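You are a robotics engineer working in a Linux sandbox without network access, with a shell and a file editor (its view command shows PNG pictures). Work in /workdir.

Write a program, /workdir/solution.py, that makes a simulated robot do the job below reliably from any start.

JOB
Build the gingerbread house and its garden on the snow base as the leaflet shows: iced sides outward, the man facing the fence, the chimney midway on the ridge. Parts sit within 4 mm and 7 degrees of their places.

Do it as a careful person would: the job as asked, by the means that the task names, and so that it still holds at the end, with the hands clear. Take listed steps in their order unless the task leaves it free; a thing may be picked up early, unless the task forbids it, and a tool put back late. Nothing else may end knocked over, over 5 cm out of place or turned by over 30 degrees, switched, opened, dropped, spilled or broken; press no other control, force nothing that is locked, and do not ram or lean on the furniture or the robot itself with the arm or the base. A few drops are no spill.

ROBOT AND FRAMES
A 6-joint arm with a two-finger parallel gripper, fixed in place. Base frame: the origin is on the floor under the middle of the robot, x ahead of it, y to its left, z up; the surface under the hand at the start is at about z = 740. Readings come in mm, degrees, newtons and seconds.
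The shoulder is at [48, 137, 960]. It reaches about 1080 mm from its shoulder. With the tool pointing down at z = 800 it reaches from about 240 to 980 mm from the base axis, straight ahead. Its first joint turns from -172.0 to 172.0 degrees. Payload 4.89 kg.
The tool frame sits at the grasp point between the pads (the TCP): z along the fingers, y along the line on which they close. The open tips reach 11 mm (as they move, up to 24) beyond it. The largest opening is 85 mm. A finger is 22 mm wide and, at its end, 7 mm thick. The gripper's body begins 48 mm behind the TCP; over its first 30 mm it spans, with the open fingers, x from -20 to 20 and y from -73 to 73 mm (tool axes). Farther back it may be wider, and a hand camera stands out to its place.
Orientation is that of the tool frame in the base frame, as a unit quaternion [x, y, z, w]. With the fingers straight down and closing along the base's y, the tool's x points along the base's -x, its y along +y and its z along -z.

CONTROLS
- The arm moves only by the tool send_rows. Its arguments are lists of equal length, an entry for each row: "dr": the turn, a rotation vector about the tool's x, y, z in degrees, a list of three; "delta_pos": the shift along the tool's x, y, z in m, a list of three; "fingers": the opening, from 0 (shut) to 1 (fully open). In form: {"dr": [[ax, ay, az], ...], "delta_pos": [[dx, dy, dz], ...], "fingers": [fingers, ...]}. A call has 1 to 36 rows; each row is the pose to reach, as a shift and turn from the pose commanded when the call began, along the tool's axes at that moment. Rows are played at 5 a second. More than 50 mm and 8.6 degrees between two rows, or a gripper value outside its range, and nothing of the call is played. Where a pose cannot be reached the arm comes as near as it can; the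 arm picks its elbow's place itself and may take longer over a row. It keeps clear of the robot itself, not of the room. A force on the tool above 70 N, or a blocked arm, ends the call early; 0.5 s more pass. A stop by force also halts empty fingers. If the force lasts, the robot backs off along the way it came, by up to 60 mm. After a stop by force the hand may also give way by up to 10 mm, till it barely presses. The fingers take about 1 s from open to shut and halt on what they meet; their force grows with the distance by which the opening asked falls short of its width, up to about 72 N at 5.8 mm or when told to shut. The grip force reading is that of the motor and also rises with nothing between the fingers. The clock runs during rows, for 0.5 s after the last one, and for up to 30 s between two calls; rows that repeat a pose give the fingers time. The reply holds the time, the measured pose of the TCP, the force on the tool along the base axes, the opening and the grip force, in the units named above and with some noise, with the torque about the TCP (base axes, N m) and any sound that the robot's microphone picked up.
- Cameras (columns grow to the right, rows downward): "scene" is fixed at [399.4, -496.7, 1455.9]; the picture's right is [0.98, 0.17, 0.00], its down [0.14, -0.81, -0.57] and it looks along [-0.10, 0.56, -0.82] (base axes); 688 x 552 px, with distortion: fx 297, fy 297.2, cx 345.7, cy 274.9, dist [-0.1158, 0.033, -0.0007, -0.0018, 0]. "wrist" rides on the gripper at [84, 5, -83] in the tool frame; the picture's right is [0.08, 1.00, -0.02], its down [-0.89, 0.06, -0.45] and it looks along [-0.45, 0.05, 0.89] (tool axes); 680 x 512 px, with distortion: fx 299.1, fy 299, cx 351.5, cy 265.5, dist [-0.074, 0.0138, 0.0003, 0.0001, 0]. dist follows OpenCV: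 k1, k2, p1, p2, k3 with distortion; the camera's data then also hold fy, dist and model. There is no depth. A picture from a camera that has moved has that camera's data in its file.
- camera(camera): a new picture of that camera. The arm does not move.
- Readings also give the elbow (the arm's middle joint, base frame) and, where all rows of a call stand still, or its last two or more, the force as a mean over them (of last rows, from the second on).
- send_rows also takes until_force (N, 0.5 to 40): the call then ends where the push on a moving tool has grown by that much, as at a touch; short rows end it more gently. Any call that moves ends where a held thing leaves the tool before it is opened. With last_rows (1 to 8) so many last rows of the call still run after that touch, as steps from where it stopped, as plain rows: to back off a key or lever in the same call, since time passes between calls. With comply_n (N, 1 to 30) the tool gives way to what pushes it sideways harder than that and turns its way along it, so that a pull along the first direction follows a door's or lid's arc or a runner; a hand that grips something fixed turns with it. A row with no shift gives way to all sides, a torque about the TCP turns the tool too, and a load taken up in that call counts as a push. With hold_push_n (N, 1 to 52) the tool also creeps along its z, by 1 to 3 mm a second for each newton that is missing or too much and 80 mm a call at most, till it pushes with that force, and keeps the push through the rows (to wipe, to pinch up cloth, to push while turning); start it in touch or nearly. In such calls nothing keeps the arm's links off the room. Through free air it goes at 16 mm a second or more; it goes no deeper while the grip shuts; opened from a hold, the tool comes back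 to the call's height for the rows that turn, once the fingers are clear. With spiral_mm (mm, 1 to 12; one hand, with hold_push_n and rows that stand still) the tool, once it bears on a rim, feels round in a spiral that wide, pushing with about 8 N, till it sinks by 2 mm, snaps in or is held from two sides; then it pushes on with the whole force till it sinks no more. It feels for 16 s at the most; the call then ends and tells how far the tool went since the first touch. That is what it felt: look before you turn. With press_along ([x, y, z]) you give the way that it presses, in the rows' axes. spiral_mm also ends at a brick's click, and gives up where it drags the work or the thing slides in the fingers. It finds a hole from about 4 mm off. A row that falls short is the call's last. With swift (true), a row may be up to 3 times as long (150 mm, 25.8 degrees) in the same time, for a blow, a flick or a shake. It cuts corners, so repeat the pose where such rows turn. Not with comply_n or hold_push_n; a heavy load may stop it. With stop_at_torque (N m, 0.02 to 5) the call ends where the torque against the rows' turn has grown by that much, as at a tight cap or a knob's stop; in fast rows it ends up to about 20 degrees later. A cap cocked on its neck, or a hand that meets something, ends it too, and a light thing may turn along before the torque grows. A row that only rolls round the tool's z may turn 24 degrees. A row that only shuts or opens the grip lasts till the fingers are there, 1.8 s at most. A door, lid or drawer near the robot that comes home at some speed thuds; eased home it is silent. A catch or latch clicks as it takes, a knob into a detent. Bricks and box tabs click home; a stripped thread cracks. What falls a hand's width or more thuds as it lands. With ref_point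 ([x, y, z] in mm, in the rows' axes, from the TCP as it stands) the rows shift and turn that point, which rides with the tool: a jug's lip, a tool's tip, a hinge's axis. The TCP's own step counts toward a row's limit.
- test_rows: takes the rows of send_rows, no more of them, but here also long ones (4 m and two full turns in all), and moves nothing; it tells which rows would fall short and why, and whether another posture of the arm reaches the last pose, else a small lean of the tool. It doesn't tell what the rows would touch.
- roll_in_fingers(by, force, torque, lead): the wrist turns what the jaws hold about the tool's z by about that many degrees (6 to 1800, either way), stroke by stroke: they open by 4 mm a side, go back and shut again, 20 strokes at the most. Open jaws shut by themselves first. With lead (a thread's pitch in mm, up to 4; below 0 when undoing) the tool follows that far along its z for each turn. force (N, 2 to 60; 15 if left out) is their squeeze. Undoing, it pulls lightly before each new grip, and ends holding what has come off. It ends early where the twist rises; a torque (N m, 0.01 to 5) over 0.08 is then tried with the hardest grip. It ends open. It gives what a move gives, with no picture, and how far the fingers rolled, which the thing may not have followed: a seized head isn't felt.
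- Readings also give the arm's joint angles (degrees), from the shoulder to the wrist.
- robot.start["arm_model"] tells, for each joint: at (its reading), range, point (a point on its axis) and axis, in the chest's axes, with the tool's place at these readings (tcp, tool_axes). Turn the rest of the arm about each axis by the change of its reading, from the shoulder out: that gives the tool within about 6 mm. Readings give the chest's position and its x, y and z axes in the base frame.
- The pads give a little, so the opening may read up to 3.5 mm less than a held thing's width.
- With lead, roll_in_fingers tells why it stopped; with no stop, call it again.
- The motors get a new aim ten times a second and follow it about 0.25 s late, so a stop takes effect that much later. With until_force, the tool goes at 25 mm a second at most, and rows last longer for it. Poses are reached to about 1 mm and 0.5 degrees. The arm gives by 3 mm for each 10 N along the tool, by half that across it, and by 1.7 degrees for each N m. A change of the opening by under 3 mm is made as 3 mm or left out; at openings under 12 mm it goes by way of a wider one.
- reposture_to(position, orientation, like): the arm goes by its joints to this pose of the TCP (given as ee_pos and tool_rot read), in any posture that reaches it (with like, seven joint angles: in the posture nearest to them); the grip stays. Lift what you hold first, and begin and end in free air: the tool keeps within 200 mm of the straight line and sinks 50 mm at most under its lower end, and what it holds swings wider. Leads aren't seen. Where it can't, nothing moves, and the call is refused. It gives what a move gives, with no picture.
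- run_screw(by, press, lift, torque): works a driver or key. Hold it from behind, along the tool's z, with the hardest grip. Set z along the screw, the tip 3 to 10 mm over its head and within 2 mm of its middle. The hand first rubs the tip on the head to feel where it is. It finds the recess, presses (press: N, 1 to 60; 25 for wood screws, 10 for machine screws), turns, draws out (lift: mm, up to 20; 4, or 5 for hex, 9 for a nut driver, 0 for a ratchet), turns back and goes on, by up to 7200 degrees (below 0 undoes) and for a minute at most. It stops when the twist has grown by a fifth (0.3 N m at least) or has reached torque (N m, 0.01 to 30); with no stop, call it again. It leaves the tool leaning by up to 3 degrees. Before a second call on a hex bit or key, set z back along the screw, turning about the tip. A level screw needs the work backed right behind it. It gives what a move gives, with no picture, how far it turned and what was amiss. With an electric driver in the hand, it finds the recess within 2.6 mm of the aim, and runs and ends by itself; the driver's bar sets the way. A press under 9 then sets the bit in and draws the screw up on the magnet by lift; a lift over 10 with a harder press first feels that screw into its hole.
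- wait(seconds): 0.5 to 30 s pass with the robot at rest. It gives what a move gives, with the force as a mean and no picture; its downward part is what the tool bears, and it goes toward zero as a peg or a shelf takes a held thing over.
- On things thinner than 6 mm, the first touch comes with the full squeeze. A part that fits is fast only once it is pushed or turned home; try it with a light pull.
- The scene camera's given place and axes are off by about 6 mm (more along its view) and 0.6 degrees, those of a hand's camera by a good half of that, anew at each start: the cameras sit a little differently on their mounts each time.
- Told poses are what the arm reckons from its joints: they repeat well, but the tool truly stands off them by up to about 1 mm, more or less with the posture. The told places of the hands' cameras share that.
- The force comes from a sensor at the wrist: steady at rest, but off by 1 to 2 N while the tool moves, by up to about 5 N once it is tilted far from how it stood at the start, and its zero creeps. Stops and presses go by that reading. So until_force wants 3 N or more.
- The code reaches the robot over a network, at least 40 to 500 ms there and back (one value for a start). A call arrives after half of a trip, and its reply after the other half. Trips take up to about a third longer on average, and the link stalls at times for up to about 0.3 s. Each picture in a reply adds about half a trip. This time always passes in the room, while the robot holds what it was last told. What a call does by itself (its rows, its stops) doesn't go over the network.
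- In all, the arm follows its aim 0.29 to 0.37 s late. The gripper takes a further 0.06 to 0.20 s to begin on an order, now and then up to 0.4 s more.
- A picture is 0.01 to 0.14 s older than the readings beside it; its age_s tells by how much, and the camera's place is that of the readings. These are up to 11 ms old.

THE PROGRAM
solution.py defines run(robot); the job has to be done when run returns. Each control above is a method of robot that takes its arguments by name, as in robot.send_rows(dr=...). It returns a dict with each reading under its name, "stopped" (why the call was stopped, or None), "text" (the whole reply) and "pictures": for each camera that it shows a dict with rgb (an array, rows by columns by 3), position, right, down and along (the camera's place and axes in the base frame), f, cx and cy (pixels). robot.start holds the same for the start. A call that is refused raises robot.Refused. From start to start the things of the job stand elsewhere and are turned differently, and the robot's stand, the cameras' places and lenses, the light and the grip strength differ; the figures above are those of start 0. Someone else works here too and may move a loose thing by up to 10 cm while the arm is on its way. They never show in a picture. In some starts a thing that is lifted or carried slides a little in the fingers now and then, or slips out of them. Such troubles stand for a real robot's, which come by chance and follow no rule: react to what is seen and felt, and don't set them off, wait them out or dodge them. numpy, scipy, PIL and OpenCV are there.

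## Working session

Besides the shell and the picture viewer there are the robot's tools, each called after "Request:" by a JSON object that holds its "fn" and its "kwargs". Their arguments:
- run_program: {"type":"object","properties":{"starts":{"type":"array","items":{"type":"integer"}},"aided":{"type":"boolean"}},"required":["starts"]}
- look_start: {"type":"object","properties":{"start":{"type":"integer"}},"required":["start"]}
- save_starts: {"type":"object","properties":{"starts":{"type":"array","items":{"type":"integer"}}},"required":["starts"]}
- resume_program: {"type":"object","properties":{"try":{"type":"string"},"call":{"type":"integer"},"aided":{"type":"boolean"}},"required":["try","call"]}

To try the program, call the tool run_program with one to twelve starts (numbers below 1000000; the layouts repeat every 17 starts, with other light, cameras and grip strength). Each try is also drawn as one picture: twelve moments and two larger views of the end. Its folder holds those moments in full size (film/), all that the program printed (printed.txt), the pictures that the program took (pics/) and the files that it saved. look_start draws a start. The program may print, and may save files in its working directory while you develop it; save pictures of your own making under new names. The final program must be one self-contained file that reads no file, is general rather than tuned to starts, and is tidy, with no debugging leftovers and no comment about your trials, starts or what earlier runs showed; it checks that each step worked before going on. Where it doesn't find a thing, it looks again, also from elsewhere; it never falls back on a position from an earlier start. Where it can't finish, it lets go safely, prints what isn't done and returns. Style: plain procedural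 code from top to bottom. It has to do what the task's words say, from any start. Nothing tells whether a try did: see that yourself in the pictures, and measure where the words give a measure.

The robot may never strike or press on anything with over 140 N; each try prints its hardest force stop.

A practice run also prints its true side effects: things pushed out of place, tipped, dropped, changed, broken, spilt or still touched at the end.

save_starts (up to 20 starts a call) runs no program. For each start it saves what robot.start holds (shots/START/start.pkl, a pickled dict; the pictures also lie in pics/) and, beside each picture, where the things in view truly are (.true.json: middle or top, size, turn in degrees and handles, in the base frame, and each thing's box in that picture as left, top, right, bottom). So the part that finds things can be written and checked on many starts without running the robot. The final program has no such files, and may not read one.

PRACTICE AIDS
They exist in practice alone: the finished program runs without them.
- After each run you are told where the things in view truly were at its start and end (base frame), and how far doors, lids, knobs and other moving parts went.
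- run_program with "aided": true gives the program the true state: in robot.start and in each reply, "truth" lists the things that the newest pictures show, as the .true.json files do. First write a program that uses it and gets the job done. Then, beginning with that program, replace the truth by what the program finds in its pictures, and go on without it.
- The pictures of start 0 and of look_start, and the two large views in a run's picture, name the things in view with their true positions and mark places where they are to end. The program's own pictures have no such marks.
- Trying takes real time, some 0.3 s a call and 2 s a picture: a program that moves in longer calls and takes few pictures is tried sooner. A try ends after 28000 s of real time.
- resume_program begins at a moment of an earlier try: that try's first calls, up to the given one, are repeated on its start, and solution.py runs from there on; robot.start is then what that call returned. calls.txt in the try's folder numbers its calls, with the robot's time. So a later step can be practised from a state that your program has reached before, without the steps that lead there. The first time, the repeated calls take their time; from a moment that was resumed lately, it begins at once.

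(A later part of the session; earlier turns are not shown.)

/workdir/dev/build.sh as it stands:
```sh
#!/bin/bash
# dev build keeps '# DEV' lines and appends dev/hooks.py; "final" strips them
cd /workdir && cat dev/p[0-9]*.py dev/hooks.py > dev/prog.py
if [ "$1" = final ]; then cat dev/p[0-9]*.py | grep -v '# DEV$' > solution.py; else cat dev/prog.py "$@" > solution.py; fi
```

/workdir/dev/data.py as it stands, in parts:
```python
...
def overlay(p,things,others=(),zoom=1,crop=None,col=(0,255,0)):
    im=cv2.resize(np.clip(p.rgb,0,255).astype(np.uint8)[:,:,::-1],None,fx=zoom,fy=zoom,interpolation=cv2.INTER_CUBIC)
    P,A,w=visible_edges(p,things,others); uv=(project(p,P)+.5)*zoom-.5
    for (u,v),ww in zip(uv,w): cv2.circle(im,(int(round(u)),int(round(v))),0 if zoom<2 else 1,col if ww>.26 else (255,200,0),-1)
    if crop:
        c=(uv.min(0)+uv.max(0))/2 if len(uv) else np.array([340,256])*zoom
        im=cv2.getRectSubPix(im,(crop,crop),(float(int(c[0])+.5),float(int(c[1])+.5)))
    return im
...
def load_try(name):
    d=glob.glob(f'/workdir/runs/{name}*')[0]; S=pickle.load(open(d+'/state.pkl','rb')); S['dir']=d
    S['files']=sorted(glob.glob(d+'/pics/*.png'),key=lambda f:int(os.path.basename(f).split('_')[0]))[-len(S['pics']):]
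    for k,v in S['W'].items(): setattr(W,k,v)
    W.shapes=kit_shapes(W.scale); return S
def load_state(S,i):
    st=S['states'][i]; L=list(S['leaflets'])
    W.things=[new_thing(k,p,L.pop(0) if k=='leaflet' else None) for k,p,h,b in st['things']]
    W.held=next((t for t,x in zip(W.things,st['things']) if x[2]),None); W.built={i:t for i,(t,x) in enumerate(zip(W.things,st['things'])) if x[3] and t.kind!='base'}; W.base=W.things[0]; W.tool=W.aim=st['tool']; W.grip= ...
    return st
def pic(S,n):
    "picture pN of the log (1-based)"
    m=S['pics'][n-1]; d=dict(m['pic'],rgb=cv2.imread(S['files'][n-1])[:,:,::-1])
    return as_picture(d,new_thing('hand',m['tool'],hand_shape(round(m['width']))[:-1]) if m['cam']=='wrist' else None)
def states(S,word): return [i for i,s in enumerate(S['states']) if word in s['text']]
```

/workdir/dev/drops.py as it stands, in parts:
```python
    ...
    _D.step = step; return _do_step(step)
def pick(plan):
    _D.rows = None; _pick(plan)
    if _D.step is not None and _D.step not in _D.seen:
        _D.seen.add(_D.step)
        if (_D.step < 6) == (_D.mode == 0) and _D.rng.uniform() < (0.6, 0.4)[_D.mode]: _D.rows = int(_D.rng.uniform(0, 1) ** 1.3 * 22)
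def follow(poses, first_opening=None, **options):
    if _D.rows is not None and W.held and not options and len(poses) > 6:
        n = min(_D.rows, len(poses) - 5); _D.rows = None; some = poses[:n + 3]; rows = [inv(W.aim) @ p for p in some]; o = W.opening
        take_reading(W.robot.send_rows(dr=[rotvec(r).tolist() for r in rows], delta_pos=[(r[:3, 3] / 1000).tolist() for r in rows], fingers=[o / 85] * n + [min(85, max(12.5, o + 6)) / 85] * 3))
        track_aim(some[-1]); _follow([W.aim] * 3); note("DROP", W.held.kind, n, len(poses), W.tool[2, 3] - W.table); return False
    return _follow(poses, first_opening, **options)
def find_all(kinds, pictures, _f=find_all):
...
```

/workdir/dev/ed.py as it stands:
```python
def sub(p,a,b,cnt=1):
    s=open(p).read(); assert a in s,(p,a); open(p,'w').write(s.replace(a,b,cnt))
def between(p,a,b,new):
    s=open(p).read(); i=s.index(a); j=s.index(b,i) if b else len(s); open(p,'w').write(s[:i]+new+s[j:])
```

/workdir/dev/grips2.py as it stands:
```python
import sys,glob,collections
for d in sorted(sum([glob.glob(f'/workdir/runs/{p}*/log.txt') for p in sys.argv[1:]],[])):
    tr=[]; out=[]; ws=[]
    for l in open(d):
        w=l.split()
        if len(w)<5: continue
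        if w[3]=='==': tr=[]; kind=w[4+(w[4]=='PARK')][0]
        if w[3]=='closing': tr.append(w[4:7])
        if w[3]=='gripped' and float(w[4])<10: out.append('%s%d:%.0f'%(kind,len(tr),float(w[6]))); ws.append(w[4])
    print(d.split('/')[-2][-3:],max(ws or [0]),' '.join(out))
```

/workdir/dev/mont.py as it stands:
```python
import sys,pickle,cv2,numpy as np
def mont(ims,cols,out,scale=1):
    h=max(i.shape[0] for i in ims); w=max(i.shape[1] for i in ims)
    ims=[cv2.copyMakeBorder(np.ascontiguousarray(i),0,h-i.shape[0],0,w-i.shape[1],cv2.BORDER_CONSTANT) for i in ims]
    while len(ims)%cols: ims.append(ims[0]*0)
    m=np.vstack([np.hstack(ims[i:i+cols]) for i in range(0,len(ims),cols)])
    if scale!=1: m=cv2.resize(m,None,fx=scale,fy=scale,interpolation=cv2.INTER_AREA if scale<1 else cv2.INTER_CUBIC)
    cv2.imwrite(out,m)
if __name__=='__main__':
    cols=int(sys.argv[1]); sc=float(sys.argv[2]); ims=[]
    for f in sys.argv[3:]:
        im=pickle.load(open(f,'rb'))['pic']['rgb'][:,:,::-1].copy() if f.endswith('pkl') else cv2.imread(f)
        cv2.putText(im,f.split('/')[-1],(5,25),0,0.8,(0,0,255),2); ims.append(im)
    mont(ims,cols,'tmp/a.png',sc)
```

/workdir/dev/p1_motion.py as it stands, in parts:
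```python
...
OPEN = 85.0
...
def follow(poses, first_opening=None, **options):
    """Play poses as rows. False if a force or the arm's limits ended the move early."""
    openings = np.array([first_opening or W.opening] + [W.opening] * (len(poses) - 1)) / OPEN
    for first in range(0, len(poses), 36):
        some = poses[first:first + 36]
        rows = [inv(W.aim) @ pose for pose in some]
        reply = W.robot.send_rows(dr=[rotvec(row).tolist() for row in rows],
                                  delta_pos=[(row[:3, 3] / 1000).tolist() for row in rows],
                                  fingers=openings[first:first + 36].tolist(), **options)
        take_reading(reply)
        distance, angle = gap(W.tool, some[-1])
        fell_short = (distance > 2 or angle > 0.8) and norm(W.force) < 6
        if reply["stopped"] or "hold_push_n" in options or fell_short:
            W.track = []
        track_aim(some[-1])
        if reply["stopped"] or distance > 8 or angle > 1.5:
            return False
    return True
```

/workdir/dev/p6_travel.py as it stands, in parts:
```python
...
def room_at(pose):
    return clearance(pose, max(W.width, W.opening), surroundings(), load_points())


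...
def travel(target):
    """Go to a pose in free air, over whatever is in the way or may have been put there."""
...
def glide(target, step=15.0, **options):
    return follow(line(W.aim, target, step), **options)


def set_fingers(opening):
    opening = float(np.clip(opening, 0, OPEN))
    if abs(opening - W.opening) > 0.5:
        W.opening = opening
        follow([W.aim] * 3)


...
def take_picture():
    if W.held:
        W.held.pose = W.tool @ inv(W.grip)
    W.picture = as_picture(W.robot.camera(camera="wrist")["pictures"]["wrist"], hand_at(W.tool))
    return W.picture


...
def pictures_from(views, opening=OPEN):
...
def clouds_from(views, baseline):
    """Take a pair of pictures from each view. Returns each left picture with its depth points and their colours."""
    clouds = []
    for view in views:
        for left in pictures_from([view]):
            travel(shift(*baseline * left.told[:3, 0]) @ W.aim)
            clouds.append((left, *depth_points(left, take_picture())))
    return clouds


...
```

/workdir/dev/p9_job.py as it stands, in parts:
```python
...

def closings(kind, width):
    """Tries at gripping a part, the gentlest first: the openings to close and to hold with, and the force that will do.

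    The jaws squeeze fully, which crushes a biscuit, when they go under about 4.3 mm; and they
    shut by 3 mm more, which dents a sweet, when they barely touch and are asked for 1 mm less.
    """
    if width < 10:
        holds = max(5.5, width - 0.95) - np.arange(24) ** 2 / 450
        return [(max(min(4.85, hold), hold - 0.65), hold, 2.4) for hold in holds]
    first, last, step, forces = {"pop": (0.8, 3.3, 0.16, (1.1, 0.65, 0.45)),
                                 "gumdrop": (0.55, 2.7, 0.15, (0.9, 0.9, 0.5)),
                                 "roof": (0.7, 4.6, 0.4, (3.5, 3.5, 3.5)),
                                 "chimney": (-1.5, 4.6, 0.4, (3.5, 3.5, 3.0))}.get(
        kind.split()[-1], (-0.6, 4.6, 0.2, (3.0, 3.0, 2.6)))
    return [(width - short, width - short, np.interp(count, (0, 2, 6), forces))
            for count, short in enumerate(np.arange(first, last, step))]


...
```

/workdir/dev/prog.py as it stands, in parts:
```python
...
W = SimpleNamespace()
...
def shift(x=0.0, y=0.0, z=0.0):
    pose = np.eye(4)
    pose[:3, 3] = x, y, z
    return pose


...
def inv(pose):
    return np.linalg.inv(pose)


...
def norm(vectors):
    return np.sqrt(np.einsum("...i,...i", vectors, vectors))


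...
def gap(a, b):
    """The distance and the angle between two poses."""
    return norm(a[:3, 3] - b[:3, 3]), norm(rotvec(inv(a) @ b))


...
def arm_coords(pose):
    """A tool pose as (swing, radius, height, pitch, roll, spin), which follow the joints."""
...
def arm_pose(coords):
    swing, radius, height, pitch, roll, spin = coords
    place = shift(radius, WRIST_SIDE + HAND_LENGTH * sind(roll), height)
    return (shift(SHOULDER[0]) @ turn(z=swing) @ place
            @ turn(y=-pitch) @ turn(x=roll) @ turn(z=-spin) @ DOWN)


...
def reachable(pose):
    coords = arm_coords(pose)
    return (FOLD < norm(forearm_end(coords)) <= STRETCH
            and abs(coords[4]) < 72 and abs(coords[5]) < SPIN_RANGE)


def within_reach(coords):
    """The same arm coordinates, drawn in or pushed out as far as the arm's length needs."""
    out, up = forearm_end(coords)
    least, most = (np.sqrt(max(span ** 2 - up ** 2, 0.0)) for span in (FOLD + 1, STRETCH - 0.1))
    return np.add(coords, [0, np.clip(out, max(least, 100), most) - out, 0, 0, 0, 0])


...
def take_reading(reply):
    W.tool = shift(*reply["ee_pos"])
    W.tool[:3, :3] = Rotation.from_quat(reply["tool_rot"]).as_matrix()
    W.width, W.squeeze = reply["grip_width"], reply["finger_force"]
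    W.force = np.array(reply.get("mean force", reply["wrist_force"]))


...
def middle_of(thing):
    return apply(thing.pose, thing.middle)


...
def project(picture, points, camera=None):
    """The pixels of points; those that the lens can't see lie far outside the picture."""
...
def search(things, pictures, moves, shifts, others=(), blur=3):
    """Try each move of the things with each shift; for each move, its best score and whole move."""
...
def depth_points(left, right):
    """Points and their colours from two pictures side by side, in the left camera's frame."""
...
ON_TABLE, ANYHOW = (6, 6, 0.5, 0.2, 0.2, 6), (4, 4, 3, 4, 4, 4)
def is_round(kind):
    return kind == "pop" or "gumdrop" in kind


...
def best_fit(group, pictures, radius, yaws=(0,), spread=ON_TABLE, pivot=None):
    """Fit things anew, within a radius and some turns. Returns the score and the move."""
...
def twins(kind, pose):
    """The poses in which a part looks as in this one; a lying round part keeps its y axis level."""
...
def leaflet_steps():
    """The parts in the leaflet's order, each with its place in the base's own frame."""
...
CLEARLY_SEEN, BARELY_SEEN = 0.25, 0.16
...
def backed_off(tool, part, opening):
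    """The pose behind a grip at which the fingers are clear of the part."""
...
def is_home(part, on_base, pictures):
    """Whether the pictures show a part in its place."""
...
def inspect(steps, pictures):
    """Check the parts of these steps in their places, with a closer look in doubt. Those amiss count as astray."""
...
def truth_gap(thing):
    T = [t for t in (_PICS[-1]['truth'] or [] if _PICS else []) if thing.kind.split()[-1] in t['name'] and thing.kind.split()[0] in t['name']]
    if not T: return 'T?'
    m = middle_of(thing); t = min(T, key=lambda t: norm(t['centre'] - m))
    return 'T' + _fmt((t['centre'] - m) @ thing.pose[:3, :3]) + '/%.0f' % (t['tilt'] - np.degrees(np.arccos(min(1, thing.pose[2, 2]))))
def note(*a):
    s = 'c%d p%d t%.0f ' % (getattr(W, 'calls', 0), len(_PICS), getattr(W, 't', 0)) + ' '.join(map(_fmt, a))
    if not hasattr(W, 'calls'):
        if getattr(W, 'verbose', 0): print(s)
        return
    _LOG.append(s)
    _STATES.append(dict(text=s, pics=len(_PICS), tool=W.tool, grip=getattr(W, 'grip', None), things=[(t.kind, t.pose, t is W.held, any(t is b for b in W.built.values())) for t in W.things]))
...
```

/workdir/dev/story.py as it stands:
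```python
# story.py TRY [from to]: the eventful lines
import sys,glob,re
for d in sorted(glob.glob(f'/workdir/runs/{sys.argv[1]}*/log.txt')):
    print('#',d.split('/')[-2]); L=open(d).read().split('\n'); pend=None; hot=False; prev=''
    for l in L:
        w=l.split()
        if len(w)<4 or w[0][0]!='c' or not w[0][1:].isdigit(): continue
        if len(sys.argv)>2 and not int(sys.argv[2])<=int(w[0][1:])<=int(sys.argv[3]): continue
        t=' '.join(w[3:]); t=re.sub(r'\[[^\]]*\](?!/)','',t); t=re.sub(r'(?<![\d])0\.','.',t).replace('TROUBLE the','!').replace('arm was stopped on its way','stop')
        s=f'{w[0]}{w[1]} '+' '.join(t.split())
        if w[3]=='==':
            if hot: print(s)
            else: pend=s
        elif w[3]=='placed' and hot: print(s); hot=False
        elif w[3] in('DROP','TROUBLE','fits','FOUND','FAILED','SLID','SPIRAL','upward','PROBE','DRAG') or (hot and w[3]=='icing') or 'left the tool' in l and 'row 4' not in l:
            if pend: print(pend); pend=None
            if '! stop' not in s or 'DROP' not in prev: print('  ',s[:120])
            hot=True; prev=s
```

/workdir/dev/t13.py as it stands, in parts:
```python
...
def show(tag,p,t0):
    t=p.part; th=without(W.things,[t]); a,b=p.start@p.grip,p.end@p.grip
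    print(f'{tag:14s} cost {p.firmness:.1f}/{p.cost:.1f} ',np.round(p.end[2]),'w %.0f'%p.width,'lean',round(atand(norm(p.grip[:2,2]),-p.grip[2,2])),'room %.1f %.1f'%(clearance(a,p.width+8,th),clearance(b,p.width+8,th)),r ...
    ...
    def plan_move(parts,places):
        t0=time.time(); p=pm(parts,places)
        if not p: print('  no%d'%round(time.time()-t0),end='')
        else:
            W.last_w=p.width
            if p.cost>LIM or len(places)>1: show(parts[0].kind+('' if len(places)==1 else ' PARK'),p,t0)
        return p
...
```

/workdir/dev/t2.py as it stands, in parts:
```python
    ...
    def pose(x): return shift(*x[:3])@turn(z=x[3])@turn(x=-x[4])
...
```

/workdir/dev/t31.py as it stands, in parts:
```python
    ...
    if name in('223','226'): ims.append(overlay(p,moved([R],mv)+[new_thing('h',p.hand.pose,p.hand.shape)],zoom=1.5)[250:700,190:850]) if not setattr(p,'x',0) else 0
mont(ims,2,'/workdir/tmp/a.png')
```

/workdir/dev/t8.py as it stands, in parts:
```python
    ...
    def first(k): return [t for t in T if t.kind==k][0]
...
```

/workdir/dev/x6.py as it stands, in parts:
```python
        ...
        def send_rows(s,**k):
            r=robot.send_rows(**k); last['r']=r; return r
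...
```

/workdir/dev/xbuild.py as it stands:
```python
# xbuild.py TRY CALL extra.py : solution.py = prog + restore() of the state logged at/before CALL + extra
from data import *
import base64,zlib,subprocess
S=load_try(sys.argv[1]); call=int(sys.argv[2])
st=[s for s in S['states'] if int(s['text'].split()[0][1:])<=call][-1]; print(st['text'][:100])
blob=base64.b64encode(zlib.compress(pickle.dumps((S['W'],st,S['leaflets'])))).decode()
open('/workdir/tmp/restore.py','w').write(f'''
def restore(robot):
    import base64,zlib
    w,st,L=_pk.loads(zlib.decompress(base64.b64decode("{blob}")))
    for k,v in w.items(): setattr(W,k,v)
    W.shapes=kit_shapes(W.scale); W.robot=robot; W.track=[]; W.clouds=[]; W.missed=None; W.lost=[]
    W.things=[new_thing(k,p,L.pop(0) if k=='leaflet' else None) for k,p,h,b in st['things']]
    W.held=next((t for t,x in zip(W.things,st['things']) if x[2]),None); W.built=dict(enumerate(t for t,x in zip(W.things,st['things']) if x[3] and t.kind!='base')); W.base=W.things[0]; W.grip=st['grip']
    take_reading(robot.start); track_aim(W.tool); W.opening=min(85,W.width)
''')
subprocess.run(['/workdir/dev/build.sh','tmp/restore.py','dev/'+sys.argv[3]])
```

```bash
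cd /workdir; cd dev; python - <<'E'
from ed import *
sub('p6_travel.py','''        for left in pictures_from([view]):
            travel(shift(*baseline * left.told[:3, 0]) @ W.aim)
            clouds.append((left, *depth_points(left, take_picture())))
''','''        for first in pictures_from([view]):
            beside = {side: shift(*side * baseline * first.told[:3, 0]) @ W.aim for side in (1, -1)}
            side = max(beside, key=lambda side: room_at(beside[side]) * reachable(beside[side]))
            travel(arm_pose(within_reach(arm_coords(beside[side]))))
            left, right = (first, take_picture())[::side]
            clouds.append((left, *depth_points(left, right)))
''')
E
cat > x18.py <<'E'
def _run(robot):
    restore(robot); rng=np.random.default_rng(1)
    def fing(vals,dy=0,dz=0,ramp=False):
        W.opening=vals[-1]; n=len(vals)
        r=robot.send_rows(dr=[[0,0,0]]*n,delta_pos=[[0,dy/1000,dz/1000*((i+1)/n if ramp else 1)] for i in range(n)],fingers=[v/85 for v in vals]); take_reading(r); W.aim=W.aim@shift(0,dy,dz); return r
    def trial(tag,w,a,mode,dy):
        b=fing([rng.uniform(12,13.5)]*2,dy,-4)
        r=fing([a]*(4,1,4)[mode],0,4,mode==2); r2=robot.wait(seconds=.6); r3=fing([a]*2)
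        note('D',tag,w,a,mode,*[x[k] for x in (r,r2,r3) for k in ('grip_width','finger_force')],r['t']-b['t'],r3['t']-r2['t'])
    for k in range(30): trial('e',0,(5.5,6.3)[k//3%2],k%3,0)
    for kind in ('side wall','lower tree'):
        plan=min((p for p in (plan_move([t],[t.pose]) for t in W.things if t.kind==kind) if p),key=lambda p:p.cost); part=plan.part
        g=plan.start@plan.grip; w=plan.width; set_fingers(w+12)
        ready=backed_off(g,part,w+12); travel(ready); glide(g,until_force=6); y=0
        V=[w-.3,w-.6,w-.9] if 'tree' in kind else [w-.4,w-.7,w-1.2,w-1.8]
        for k in range(len(V)*30):
            y2=rng.uniform(-.7,.7); trial(kind[0],w,V[k//3%len(V)],k%3,y2-y); y=y2
        fing([w+12]); glide(ready)
E
cat > t37.py <<'E'
import sys,glob,collections
D=collections.defaultdict(list)
for l in open(glob.glob(f'/workdir/runs/{sys.argv[1]}*')[0]+'/log.txt'):
    l=l.split()[3:]
    if l and l[0]=='D': v=list(map(float,l[2:])); D[l[1],v[0],v[1],int(v[2])].append(v[3:])
for k in sorted(D):
    i=0 if k[0]=='e' else 1; f=('%.1f','%.0f')[i]
    print(k[0],'%.1f'%(k[1]-k[2]),k[3],' '.join('>'.join(dict.fromkeys(f%v[i+j] for j in (0,2,4))) if max(v[i:6:2])-min(v[i:6:2])>(.2,1)[i] else f%v[i+4] for v in D[k]),'t',min(v[6] for v in D[k]),max(v[6] for v in D[k]))
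E
python xbuild.py 030_start232 87 x18.py
```

```text
c87 p44 t184 == window gable 3.30 [0.0 0.0 85.8] [-0.0 -0.1 -61.7] [0.0 0.0 -85.9] 7.25
```

Request:
{"fn": "resume_program", "kwargs": {"try": "030_start232", "call": 87}}

```text
start 232: the program ran to its end; ended at 1431 s after 970 calls; force stops 0; side effects: none; picture: runs/031_start232/film.png
truly, at the start (base frame, mm): snow base middle [629.0, 275.0, 746.0], turned -81.0 degrees; window gable middle [748.0, 543.0, 801.0], turned 91.0 degrees; door gable middle [709.0, 542.0, 801.0], turned 91.0 degrees; side wall middle [670.0, 541.0, 777.0], turned 91.0 degrees; roof panel middle [474.0, 597.0, 748.0], turned 101.0 degrees; lower tree half middle [751.0, 65.0, 778.0], turned 96.0 degrees; upper tree half middle [761.0, -27.0, 777.0], turned -84.0 degrees; biscuit fence middle [673.0, 57.0, 763.0], turned 96.0 degrees; cake pop middle [889.0, -112.0, 744.0], turned -152.0 degrees; side wall middle [631.0, 541.0, 777.0], turned 91.0 degrees; roof panel middle [407.0, -17.0, 748.0], turned -5.0 degrees; lower tree half middle [712.0, 61.0, 778.0], turned 96.0 degrees; upper tree half middle [722.0, -32.0, 777.0], turned -84.0 degrees; biscuit fence middle [634.0, 53.0, 763.0], turned 96.0 degrees; cake pop middle [711.0, -170.0, 744.0], turned 170.0 degrees; gingerbread man middle [683.0, -36.0, 779.0], turned 96.0 degrees
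truly, at the end (base frame, mm): snow base middle [629.0, 275.0, 746.0], turned -81.0 degrees; window gable middle [749.0, 543.0, 801.0], turned 91.0 degrees; door gable middle [710.0, 543.0, 801.0], turned 91.0 degrees; side wall middle [670.0, 542.0, 777.0], turned 91.0 degrees; roof panel middle [474.0, 597.0, 748.0], turned 101.0 degrees; lower tree half middle [752.0, 65.0, 778.0], turned 96.0 degrees; biscuit fence middle [673.0, 57.0, 763.0], turned 96.0 degrees; side wall middle [631.0, 541.0, 777.0], turned 91.0 degrees; roof panel middle [407.0, -17.0, 748.0], turned -5.0 degrees; lower tree half middle [712.0, 61.0, 778.0], turned 96.0 degrees; upper tree half middle [722.0, -32.0, 777.0], turned -84.0 degrees; biscuit fence middle [635.0, 53.0, 763.0], turned 96.0 degrees; cake pop middle [711.0, -170.0, 744.0], turned 170.0 degrees; gingerbread man middle [683.0, -36.0, 779.0], turned 96.0 degrees; biscuit chimney middle [396.0, 385.0, 758.0], turned -75.0 degrees; red gumdrop middle [526.0, -47.0, 749.0], turned -60.0 degrees
real 1303 cpu 4 troubles 0
```

```bash
cd /workdir; python dev/t37.py 031
```

```text
e -5.5 0 5.5 5.3 5.3 5.3 6.4 t 1.5 1.6
e -5.5 1 5.3 4.4 6.0 6.4 4.8 t 0.9 1.6
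e -5.5 2 4.8 5.3 6.4 4.4 5.5 t 1.5 1.6
e -6.3 0 6.0 6.4 7.1 7.1 5.3 t 1.5 1.6
e -6.3 1 5.5 6.9 6.0 6.4 6.9 t 1.5 1.6
e -6.3 2 5.5 5.5 6.4 7.1 5.5 t 1.5 1.8
l 0.9 0 3 3 3 3 0 3 3 3 3 3 t 1.5 1.6
l 0.9 1 0 4 0 4 3 4 0 4 0 4 t 1.5 1.6
l 0.9 2 3 1 3 1 4 0 3 0 3 0 t 1.5 1.6
l 0.6 0 0 0 2 0 3 1 2>3 0 2 0 t 1.5 1.6
l 0.6 1 3 3 0 3 0 2 0 3 0 3 t 0.9 1.6
l 0.6 2 0 0 3 0 3 0 3 0 2 0 t 1.5 1.6
l 0.3 0 0 0 0 0 0 0 0 1 0 1 t 1.5 1.6
l 0.3 1 0 0 2>3 0 3 0 2 0 2 0 t 1.5 1.6
l 0.3 2 2 2 0 2 0 2 0 2 0 2 t 1.5 1.6
s 1.8 0 15 0 1 2 2>1 3 0 2 2 2 t 1.5 1.6
s 1.8 1 1 3 2 0 3 0 3 0 3 0 t 1.5 1.6
s 1.8 2 3 0 1 3 1 3 0 3 0 4 t 1.5 1.6
s 1.2 0 2 1>2 2 0 2 0 1 0 2 0 t 1.5 1.6
s 1.2 1 2 0 0 2 0 0 0 1 0 1 t 1.5 1.6
s 1.2 2 2 3 0 0 0 0 3>1>2 0 0 0 t 1.5 1.6
s 0.7 0 1 0 0 0 0 1 0 0 0 0 t 1.5 1.6
s 0.7 1 2 0 1 0 0 0 0 0 0 0 t 0.9 1.6
s 0.7 2 2 0 0 0 0 0 0 1 0 0 t 1.5 1.6
s 0.4 0 0 0 0 0 0 0 0 0 0 0 t 1.5 1.6
s 0.4 1 0 0 0 0 0 0 0 0 0 0 t 1.5 1.6
s 0.4 2 1 0 0 0 0 0 0 0 0 0 t 1.5 1.6
```

```bash
cd /workdir/dev; python - <<'E'
from data import *
S=load_try('031'); C={c[0]:c[2] for c in S['calls']}
R=[]
for l in open(S['dir']+'/log.txt'):
    w=l.split()
    if len(w)>3 and w[3]=='D': c=int(w[0][1:]); R.append((w[4],C[c-3]['grip_width'],float(w[6]),float(w[12]),float(w[13])))
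f=lambda r:'%.1f,%.1f>%.1f'%r[1:4]+(':%.0f'%r[4] if r[4]>.5 else '')
print(' '.join(map(f,R[:30]))); print(' '.join(map(f,R[54:90]))); print(' '.join(map(f,R[186:213])))
E
```

```text
12.9,5.5>5.5 13.6,5.5>5.3 12.4,5.5>4.8 14.0,6.3>6.0 12.9,6.3>5.5 12.9,6.3>5.5 13.6,5.5>5.3 12.4,5.5>4.4 12.4,5.5>5.3 12.0,6.3>6.4 13.1,6.3>6.9 12.9,6.3>5.5 12.4,5.5>5.3 13.1,5.5>6.0 12.0,5.5>6.4 12.4,6.3>7.1 12.0,6.3>6.0 12.0,6.3>6.4 12.4,5.5>5.3 12.0,5.5>6.4 13.1,5.5>4.4 12.4,6.3>7.1 13.1,6.3>6.4 13.6,6.3>7.1 13.1,5.5>6.4 13.1,5.5>4.8 12.9,5.5>5.5 12.9,6.3>5.3 12.4,6.3>6.9 14.0,6.3>5.5
13.1,6.8>6.9 12.9,6.8>7.6 12.4,6.8>7.1 12.4,6.5>6.9 11.5,6.5>6.4:1 12.0,6.5>6.4 12.4,6.0>6.4:2 12.0,6.0>6.4 12.4,6.0>6.9 12.9,5.5>6.4:1 13.1,5.5>6.0:2 12.9,5.5>6.4:1 13.1,6.8>6.4 12.9,6.8>7.1 12.4,6.8>6.9 12.9,6.5>7.6 12.4,6.5>7.1 13.1,6.5>6.4 12.4,6.0>6.9 12.9,6.0>6.4:2 12.0,6.0>6.4 13.6,5.5>6.4:2 12.0,5.5>6.4 12.4,5.5>6.4:3 12.0,6.8>6.4 12.4,6.8>6.9 12.9,6.8>7.1 13.6,6.5>6.9 12.9,6.5>6.4 13.1,6.5>6.4 12.4,6.0>6.0:2 13.1,6.0>6.4 12.4,6.0>6.9 12.9,5.5>6.4:1 13.1,5.5>6.0:3 12.0,5.5>6.4:1
12.0,5.9>6.4 12.4,5.9>6.0:3 13.1,5.9>6.4 13.1,5.6>6.0:3 13.1,5.6>6.4 12.4,5.6>6.0:3 13.1,5.3>6.4 13.1,5.3>6.0:3 12.0,5.3>6.0:4 12.0,5.9>6.0 13.1,5.9>6.4 13.6,5.9>6.0:2 13.1,5.6>6.4:1 12.4,5.6>6.0:2 13.1,5.6>6.4 12.4,5.3>6.0:3 13.1,5.3>6.0:4 12.9,5.3>6.0 13.1,5.9>6.4 13.6,5.9>6.0:2 13.1,5.9>6.4 12.4,5.6>6.0:3 13.1,5.6>6.4 12.4,5.6>6.0:3 13.1,5.3>6.0:3 14.0,5.3>6.0 12.0,5.3>6.0:3
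```

```bash
cd /workdir; cd dev; python - <<'E'
from ed import *
between('p9_job.py','def closings(','def pick(','''# For each kind of grip: by how much to close under the part's width at first and at most, in how
# many tries, and the forces that will do at the first, the third and the seventh try.
SQUEEZES = {"faces": (0.5, 1.1, 36, (2.8, 2.6, 2.0)),
            "edges": (-0.6, 4.6, 30, (3.0, 3.0, 2.4)),
            "roof": (0.7, 4.6, 12, (3.5, 3.5, 3.0)),
            "chimney": (-1.5, 4.6, 16, (3.5, 3.5, 3.0)),
            "gumdrop": (0.55, 2.7, 15, (0.9, 0.9, 0.5)),
            "pop": (0.8, 3.3, 16, (1.1, 0.65, 0.45))}


def close_on(kind, width):
    """Close the fingers, by tries and only as hard as needed. True if they hold the part.

    Jaws that barely touch and are asked for a millimetre less shut by 3 mm more, which crushes a biscuit.
    """
    first, last, tries, forces = SQUEEZES.get(kind.split()[-1], SQUEEZES["faces" if width < 10 else "edges"])
    grasp = W.aim
    for count, short in enumerate(np.linspace(first, last, tries)):
        W.opening = min(OPEN, max(12, width + 3, width - short + 3.5) + count * 0.37 % 1.5)
        follow([grasp @ shift(z=-1)] * 2)
        W.opening = width - short
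        follow([grasp] * 4)
        note("closing", short, W.width, W.squeeze)  # DEV
        if W.squeeze >= np.interp(count, (0, 2, 6), forces):
            return width - 6 < W.width < width + 4
    return False


''')
sub('p1_motion.py','def follow(poses, first_opening=None, **options):','def follow(poses, **options):')
sub('p1_motion.py','''    openings = np.array([first_opening or W.opening] + [W.opening] * (len(poses) - 1)) / OPEN
''','')
sub('p1_motion.py','openings[first:first + 36].tolist()','[float(W.opening) / OPEN] * len(rows)')
sub('drops.py','poses, first_opening=None,','poses,'); sub('drops.py','poses, first_opening,','poses,')
E
./build.sh; cd ..; python dev/story.py 030_start229;  python dev/story.py 030_start231
```

```text
# 030_start229
c294p80 == lower tree 2.44 6.23
   c313p83 SLID -.69
   c316p83 SPIRAL -1.86
c321p85 placed lower tree .37 2.10 .43 T[.9 -.9 -1.2]/0
c342p90 == upper tree 4.96 6.23
   c356p92 DROP upper tree 2 24 282.92
   c364p95 ! stop
   c371p98 ! stop
   c378p101 ! stop
   c378p101 FAILED upper tree
c378p101 == upper tree 7.12 6.23
   c386p103 ! fingers did not get hold of the upper tree
c386p103 == upper tree 7.09 6.23
   c393p105 ! fingers did not get hold of the upper tree
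c393p105 == upper tree 7.15 6.23
   c400p107 ! fingers did not get hold of the upper tree
c400p107 == upper tree 7.08 6.23
   c407p109 ! fingers did not get hold of the upper tree
   c407p109 FAILED upper tree
c407p109 == purple gumdrop 3.70 16.59
   c420p111 DROP purple gumdrop 12 20 128.22
   c424p114 ! purple gumdrop slipped out
   c446p125 fits (.61 .28 .20 .09 .08 .03 .02 .02)
   c454p129 FOUND purple gumdrop .61 T?
c454p129 == PARK purple gumdrop None 12.99 16.59
c477p132 == purple gumdrop 3.70 16.59
c526p137 placed purple gumdrop .45 1.33 1.65 T?
c526p137 == yellow gumdrop 5.62 16.59
   c540p139 DROP yellow gumdrop 4 15 97.42
   c562p150 fits (.31 .00 .00 .00 .00 .00 .01 .01)
   c570p154 FOUND yellow gumdrop .31 T?
c570p154 == PARK yellow gumdrop None 9.45 16.59
   c590p158 ! yellow gumdrop slipped out
   c612p169 fits (.31 .21 .00 .00 .00 .00 .01 .01)
   c620p173 FOUND yellow gumdrop .31 T?
c620p173 == PARK yellow gumdrop None 9.48 16.59
c639p176 == yellow gumdrop 5.62 16.59
c677p181 placed yellow gumdrop .39 .68 .86 T?
c677p181 == red gumdrop 5.73 16.59
   c689p183 DROP red gumdrop 5 30 183.82
   c711p194 fits (.71 -.23 -.17 -.08 .00 -.00 .01 .02)
   c719p198 FOUND red gumdrop .71 T?
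c719p198 == red gumdrop 5.73 16.59
c758p203 placed red gumdrop .39 2.46 .40 T?
c801p208 == pop 7.42 22.70
   c813p210 DROP pop 9 31 191.52
   c835p221 fits (.62 .01 .06)
   c843p225 FOUND pop .62 T[.3 .6 .2]/1
c843p225 == pop 7.98 22.70
c884p230 placed pop .64 4.55 3.72 T[-2.2 2.5 -1.1]/6
c884p230 == man 1.57 7.26
   c897p232 DROP man 2 29 153.62
   c905p235 ! stop
   c912p238 ! stop
   c919p241 ! stop
   c919p241 FAILED man
c919p241 == fence 3.10 7.26
c939p246 placed fence .27 1.12 .70 T[.1 1.0 -.9]/-0
c939p246 == fence 3.10 7.26
   c952p248 DROP fence 4 12 103.42
   c973p258 fits (.32 .14 -.00 -.00 -.00 .06 .04 .40 .40 .06 -.36)
   c981p262 FOUND fence .40 T[.2 -.6 -.1]/1
   c981p262 !re is no way to grip the fence
   c981p262 FAILED fence
# 030_start231
c236p63 == chimney 7.12 24.52
   c255p65 DROP chimney 3 21 205.35
   c263p68 ! stop
   c270p71 ! stop
   c277p74 ! stop
   c277p74 FAILED chimney
c277p74 == lower tree 1.71 5.70
c297p79 placed lower tree .44 1.81 .25 T[-.6 .9 -.5]/0
c318p84 == upper tree 4.85 5.70
   c344p86 DROP upper tree 9 20 208.25
   c365p96 fits (.13 .02 .02 .50 -.22 .17 -.03)
   c373p100 FOUND upper tree .50 T[-.3 1.7 1.0]/-2
c373p100 == upper tree 4.85 5.70
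c404p105 placed upper tree .59 1.75 .61 T[-.8 .5 .6]/-0
c404p105 == upper tree 4.85 5.70
   c408p107 ! upper tree is not where it was
   c429p117 fits (.12 .01 .03 .53 .48 -.33 -.26 .28)
   c437p121 FOUND upper tree .53 T[-.4 2.0 .7]/-2
c437p121 == upper tree 4.85 5.70
c462p126 placed upper tree .53 1.14 .66 T[-.7 -1.4 .9]/-0
c505p131 == yellow gumdrop 5.48 15.20
   c509p133 ! yellow gumdrop is not where it was
   c525p140 TROUBLE row 5 steps farther than a row can; nothing moved
   c540p147 TROUBLE row 5 steps farther than a row can; nothing moved
   c555p154 TROUBLE row 5 steps farther than a row can; nothing moved
   c555p154 FAILED yellow gumdrop
c555p154 == red gumdrop 6.20 15.20
c594p159 placed red gumdrop .49 1.37 1.02 T?
c672p170 == man 1.58 6.65
   c691p173 SLID .53
c698p175 placed man .45 .58 .23 T[-.7 .5 -.6]/-0
c698p175 == fence 2.75 6.65
   c714p178 SLID .27
   c717p178 SPIRAL -1.90
c722p180 placed fence .40 2.51 1.12 T[-.6 1.7 -.7]/-0
```

```bash
cd /workdir; python dev/story.py 030_start230 | cut -c1-90;  python dev/story.py 030_start233 | grep -v "! stop" | cut -c1-80 | head -48
```

```text
# 030_start230
c269p68 == lower tree 1.74 5.66
   c304p71 SLID -.25
   c307p71 SPIRAL -2.95
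c312p73 placed lower tree .45 1.86 1.04 T[.7 -1.1 -1.0]/1
c312p73 == lower tree 1.64 5.66
   c338p75 DROP lower tree 13 32 144.25
   c359p85 fits (.18 .13 .12 .03 .02 .27 .47 -.20 -.18)
   c367p89 FOUND lower tree .47 T[-.6 1.0 .4]/3
c367p89 == lower tree 6.43 5.66
   c390p92 SLID -.15
   c393p92 SPIRAL -2.39
c398p94 placed lower tree .22 3.07 1.48 T[-12.7 -.8 2.7]/24
c438p99 == upper tree 4.61 5.66
   c479p108 TROUBLE not seen home
   c499p118 fits (.21 .13 .11 .03 .05 .14 -.46 .20 -.22 -.28)
   c559p148 ! upper tree is lost
   c579p158 fits (.20 .10 .03 .05 .13 -.47 .21 -.29 -.47)
   c595p166 ! upper tree is lost
   c595p166 FAILED upper tree
c595p166 == purple gumdrop 3.65 15.08
c640p171 placed purple gumdrop .69 .47 .27 T?
c682p176 == red gumdrop 5.91 15.08
   c698p178 DROP red gumdrop 6 25 181.25
   c720p189 fits (.75 -.23 -.16 .06 .00 .00 .01 .02)
   c728p193 FOUND red gumdrop .75 T?
c728p193 == red gumdrop 6.00 15.08
c767p198 placed red gumdrop .55 2.01 .41 T?
c767p198 == pop 8.15 20.64
   c780p200 DROP pop 10 31 212.05
   c802p211 fits (.65 .01 .08)
   c810p215 FOUND pop .65 T[-.3 -.5 -.2]/-1
c810p215 == pop 7.08 20.64
c851p220 placed pop .57 2.33 .55 T[1.4 1.3 -1.1]/2
c851p220 == PARK pop None 6.28 20.64
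   c869p222 DROP pop 0 28 150.65
   c878p226 ! stop
   c885p229 ! stop
   c892p232 ! stop
   c892p232 FAILED pop
c892p232 == man 1.60 6.60
   c909p235 SLID .26
c916p237 placed man .25 .95 .80 T[-.6 .5 -.8]/-0
c916p237 == fence 2.78 6.60
   c928p239 DROP fence 4 17 166.55
   c949p249 fits (.32 .08 .00 .00 .00 .00 .10 .08 .40 .06 -.05 -.08)
   c957p253 FOUND fence .40 T[.5 -.3 -.4]/-1
c957p253 == fence 2.78 6.60
   c976p256 SLID -.02
   c979p256 SPIRAL -5.55
c984p258 placed fence .21 1.35 .33 T[.1 -.7 -.9]/-0
c984p258 == fence 14.40 60.38
   c1023p261 SLID -1.81
c1030p263 placed fence .35 1.15 1.22 T[-.3 -.8 -1.2]/-0
# 030_start233
c245p69 == chimney 1.84 24.75
   c266p71 DROP chimney 15 25 198.97
   c288p80 FAILED chimney
c288p80 == lower tree 1.72 5.76
   c301p82 DROP lower tree 4 19 210.07
   c323p91 FAILED lower tree
c323p91 == lower tree 1.63 5.76
c343p96 placed lower tree .38 .95 .49 T[-.6 .7 .3]/0
c343p96 == upper tree 2.12 5.76
   c372p105 TROUBLE not seen home
   c400p117 FAILED upper tree
c400p117 == upper tree 4.74 5.76
   c413p119 DROP upper tree 2 19 180.27
   c435p128 FAILED upper tree
c435p128 == purple gumdrop 5.47 15.34
c474p133 placed purple gumdrop .45 2.45 .49 T?
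c474p133 == yellow gumdrop 6.17 15.34
   c488p135 DROP yellow gumdrop 7 20 185.87
   c510p146 fits (.37 .15 .13 -.02 -.01 .00 .02 .04)
   c518p150 FOUND yellow gumdrop .37 T?
   c518p150 !re is no way to grip the yellow gumdrop
   c518p150 FAILED yellow gumdrop
c518p150 == red gumdrop 6.17 15.34
c559p155 placed red gumdrop .61 2.05 1.04 T?
c602p160 == pop 7.81 20.99
   c618p162 DROP pop 8 26 212.07
   c641p172 FAILED pop
c641p172 == man 1.57 6.72
   c649p174 ! fingers did not get hold of the man
c649p174 == man 1.57 6.72
   c656p176 ! fingers did not get hold of the man
c656p176 == man 1.57 6.72
   c663p178 ! fingers did not get hold of the man
c663p178 == man 1.57 6.72
   c670p180 ! fingers did not get hold of the man
   c670p180 FAILED man
c670p180 == fence 2.76 6.72
   c684p182 DROP fence 5 15 136.37
   c705p192 fits (-.11 -.00 .00 -.00 .00 -.00 .13 .06 .07 .38 -.07 -.10)
   c713p196 FOUND fence .38 T[-.4 -.1 1.1]/-2
c713p196 == fence 2.88 6.72
c733p201 placed fence .34 1.21 .54 T[.5 -.7 -.1]/-0
```

```bash
cd /workdir; cd dev; cat > show.py <<'E'
# show.py TRY:word:index:pic[:kind] ... overlay of the last-added thing (or kind)
from data import *
ims=[]
for a in sys.argv[1:]:
    a=a.split(':'); S=load_try(a[0]); st=[i for i,s in enumerate(S['states']) if int(s['text'].split()[0][1:])<=int(a[1])][-1]; load_state(S,st)
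    T=[t for t in W.things if t.kind==a[3]] if len(a)>3 else [W.things[-1]]
    for n in eval(a[2]+','):
        p=pic(S,n); t=min(T,key=lambda t:norm(project(p,middle_of(t))-(350,220)))
        ims.append(overlay(p,[t],W.things,zoom=1.4,crop=330)); cv2.putText(ims[-1],str(n),(5,20),0,.6,(0,0,255),2)
mont(ims,min(4,len(ims)),'/workdir/tmp/a.png')
E
python show.py "030_start230:367:88:lower tree" "030_start230:398:92,93,94:lower tree" 030_start229:981:260,261 030_start233:518:148,149
```

```text
(no output)
```

View /workdir/tmp/a.png

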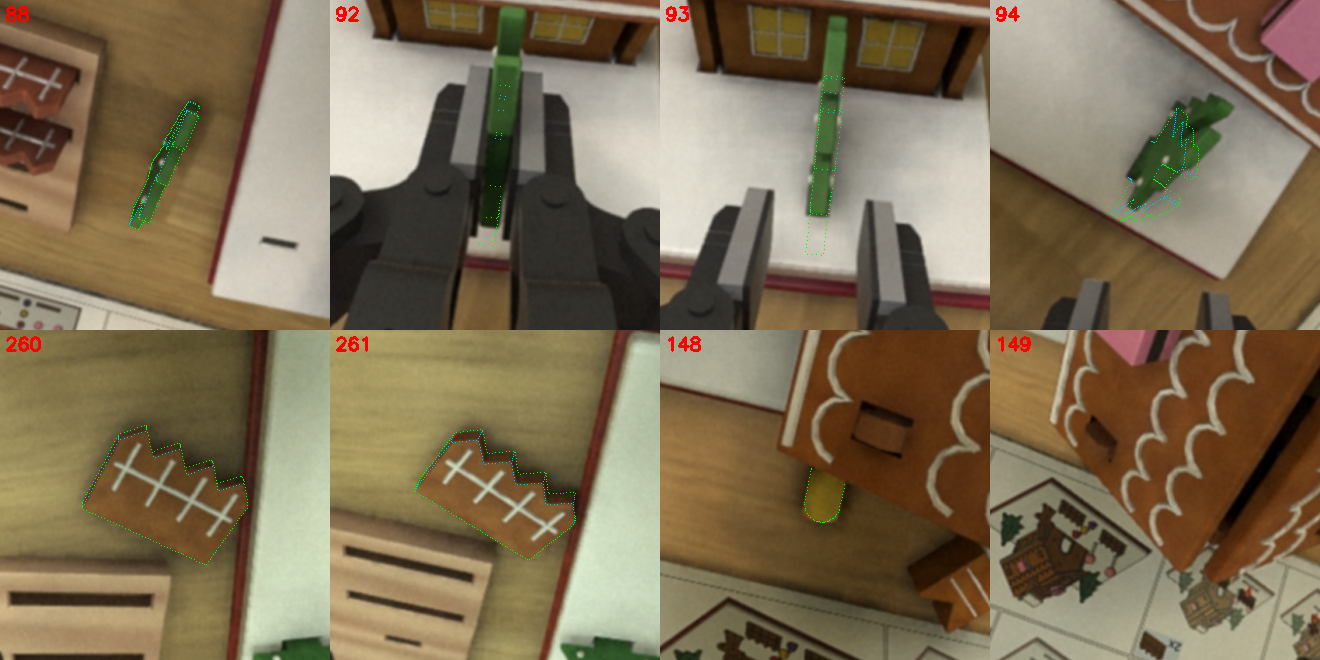

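```bash
cd /workdir; awk '{c=substr($1,2)+0} c>=367&&c<=398' runs/030_start230/log.txt | cut -d' ' -f1,4- | cut -c1-120 | grep -v closing | tail -14; grep -h -B3 SLID runs/030*/log.txt runs/027*/log.txt | grep "in hand\|left" | cut -d' ' -f4- | cut -c1-70 | head -0; for f in runs/030*/log.txt; do awk '$4=="=="{k=$5;n=0} $4=="in"{h=$0;sub(/.*T/,"",h)} $4=="left"&&n++==0{l=$7} $4=="SLID"{print k,h,l}' $f; done
```

```text
c372 check lower tree 0.44 [-0.0 -0.2 0.1 -0.2 0.0 -0.6] (0.44)
c372 before T[-0.6 1.0 0.4]/3
c382 gripped 5.66 5.80 2.60 [0.1 -0.4 -0.4 -0.1 -0.1 -0.1]
c386 in hand 5.80 3.50 T[0.9 -0.1 0.1]/4
c386 check base 0.63 [0.8 0.0 0.1 -0.0 -0.0 -0.0]
c388 left [-0.3 0.1 9.4 0.3 0.1 -0.1] [-1.4 0.1 -0.3]
c390 left [0.0 -0.1 -1.2 -0.2 0.1 -0.0] [-1.6 -0.1 -0.4]
c390 SLID -0.15
c392 left [0.1 0.0 7.7 0.2 -0.2 -0.1] [-1.5 0.2 -0.9]
c393 REPLY stopped in row 5: it sank and bears again, or is held from two sides;  {'the tool went since the first touch'
c393 SPIRAL -2.39
c398 check base 0.59 [0.2 -0.0 0.0 0.0 0.0 0.0]
c398 placed lower tree 0.22 3.07 1.48 T[-12.7 -0.8 2.7]/24
c398 == upper tree 4.61 [0.0 0.0 50.7] [-0.0 -0.3 -107.1] [0.0 -0.0 6.1] 5.66
lower [-1.9 -0.2 0.6]/1 10.2
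lower [0.2 -0.1 0.4]/-0 8.4
lower [0.9 -0.1 0.1]/4 9.4
man [-0.3 -0.1 0.9]/-0 9.9
fence [-0.3 -0.1 -0.3]/-0 10.0
fence [0.0 0.3 -4.2]/-0 8.7
man [0.0 0.5 0.8]/-0 9.3
fence [-0.5 0.1 1.5]/-0 9.2
```

```bash
cd /workdir/dev; python - <<'E'
from ed import *
between('p9_job.py','def is_home(','def inspect(','''def is_home(part, on_base, pictures):
    """Whether the pictures show a part in its place, and show it no better when it is pushed askew."""
    place = min(twins(part.kind, W.base.pose @ on_base), key=lambda twin: gap(twin, part.pose)[1])
    believed, part.pose = part.pose, place
    plane = place @ shift(*part.middle) @ part.shape[0].frame
    score, move = best_fit([part], pictures, 2, spread=(1.5,) * 6)
    score, move = max((1.3 * score, move), best_fit([part], pictures, 16, range(-30, 31, 5), ANYHOW, plane),
                      key=lambda fit: fit[0])
    distance, angle = gap(move @ plane, plane)
    note("placed", part.kind, score, distance, angle, truth_gap(part))  # DEV
    home = score > CLEARLY_SEEN and distance < (8 if part.kind == "pop" else 3.5) and (angle < 6 or is_round(part.kind))
    part.pose = place if home else move @ place if score > CLEARLY_SEEN else believed
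    return home


''')
E
./build.sh; cat > t38.py <<'E'
from data import *
import prog,re,collections
out=[]; prog.note=lambda *a:out.append(a); D=collections.defaultdict(list)
for n in sys.argv[1:]:
    S=load_try(n)
    for i in states(S,' placed '):
        st=load_state(S,i); kind=re.search(r'placed (\D+) \d',st['text']).group(1)
        if S['states'][i-2]['text'].count(' placed '): continue
        j=max(k for k in states(S,' left ') if k<i); held=[t for t in S['states'][j]['things'] if t[2]]
        at=S['states'][j]['tool']@inv(S['states'][j]['grip'])
        if held[0][0]!=kind: continue
        part=min((t for t in W.things if t.kind==kind),key=lambda t:gap(t.pose,at)[0]); pl=min((p for k,p in leaflet_steps() if k==kind),key=lambda p:gap(W.base.pose@p,at)[0])
        ok=is_home(part,pl,[pic(S,st['pics']-1),pic(S,st['pics'])]); o=out[-1]
        T=re.search(r'T\[(.*)\]/(\S+)',st['text']); bad=T and (norm(np.array(T.group(1).split(),float))>4.5 or abs(float(T.group(2)))>7)
        if bad or not ok: print(n,st['pics'],kind,ok,np.round(o[2:5],2),T and T.group(0))
        else: D[kind.split()[-1]].append(o[2:4])
print({k:(round(min(x[0] for x in v),2),round(max(x[1] for x in v),1)) for k,v in D.items()})
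E
export OMP_NUM_THREADS=1; (python t38.py 030_start227 030_start229 030_start230 030_start231 030_start233 > ../tmp/o1 2>&1 &  python t38.py 027_start216 027_start217 027_start218 027_start226 027_start224 > ../tmp/o2 2>&1; wait); cat ../tmp/o1 ../tmp/o2 | sed 's/np.float64//g; s/[()]//g'
```

```text
030_start227 41 window gable False [0.22 2.07 1.45] T[-0.0 -18.8 -4.4]/22
030_start227 61 roof False [ 0.28 15.81 14.3 ] T[-4.3 -18.6 -3.0]/-0
030_start227 84 roof False [0.14 2.81 2.46] T[15.6 3.2 -58.6]/-15
030_start227 107 roof False [0.14 2.27 1.84] T[11.7 3.8 -56.2]/-17
030_start230 38 window gable False [0.33 7.49 7.89] T[-0.5 0.7 -0.8]/-0
030_start230 94 lower tree False [ 0.36 12.36 23.84] T[-12.7 -0.8 2.7]/24
030_start230 104 upper tree False [0.07 2.61 0.47] T[0.8 14.7 -7.2]/13
030_start233 101 upper tree False [0.47 4.   0.41] T[-0.9 -1.1 -5.5]/0
030_start233 201 fence False [0.48 0.96 8.44] T[0.5 -0.7 -0.1]/-0
{'wall': 0.48, 2.7, 'gable': 0.29, 1.8, 'roof': 0.62, 1.9, 'chimney': 0.75, 1.7, 'tree': 0.45, 2.1, 'gumdrop': 0.5, 2.5, 'pop': 0.5, 4.2, 'fence': 0.27, 2.5, 'man': 0.32, 1.0}
027_start217 42 window gable False [ 0.25 13.37  7.13] T[0.2 0.3 0.3]/0
027_start217 51 side wall False [ 0.64 10.68 19.09] T[0.4 0.9 -0.1]/0
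027_start217 86 lower tree False [ 0.26 14.55 27.49] T[0.6 -0.5 -0.4]/0
027_start217 152 fence True [0.31 1.74 0.84] T[-5.5 11.3 11.2]/0
027_start217 160 fence False [0.21 1.8  0.64] T[0.5 1.7 -0.9]/0
027_start218 99 lower tree False [0.34 4.77 0.81] T[0.5 -0.7 -1.1]/1
027_start224 47 window gable False [ 0.19 17.6  14.08] T[-0.3 -18.6 -4.1]/22
027_start224 71 roof False [0.24 2.58 2.32] T[-6.0 -14.2 -8.5]/1
027_start224 76 roof False [0.17 2.78 1.05] T[-0.8 -60.2 -10.1]/12
027_start224 85 chimney False [ 0.28 14.82 22.75] None
027_start224 99 lower tree False [0.23 2.95 1.32] T[15.2 2.9 8.6]/49
027_start224 110 upper tree True [0.34 1.71 2.39] T[0.3 -14.5 1.6]/34
027_start224 149 fence False [0.23 2.03 4.53] T[-0.8 1.5 -1.3]/0
{'gable': 0.53, 2.4, 'wall': 0.41, 3.0, 'roof': 0.68, 2.3, 'chimney': 0.51, 1.3, 'tree': 0.39, 2.5, 'gumdrop': 0.49, 2.2, 'pop': 0.43, 4.9, 'man': 0.44, 1.8, 'fence': 0.41, 1.7}
```

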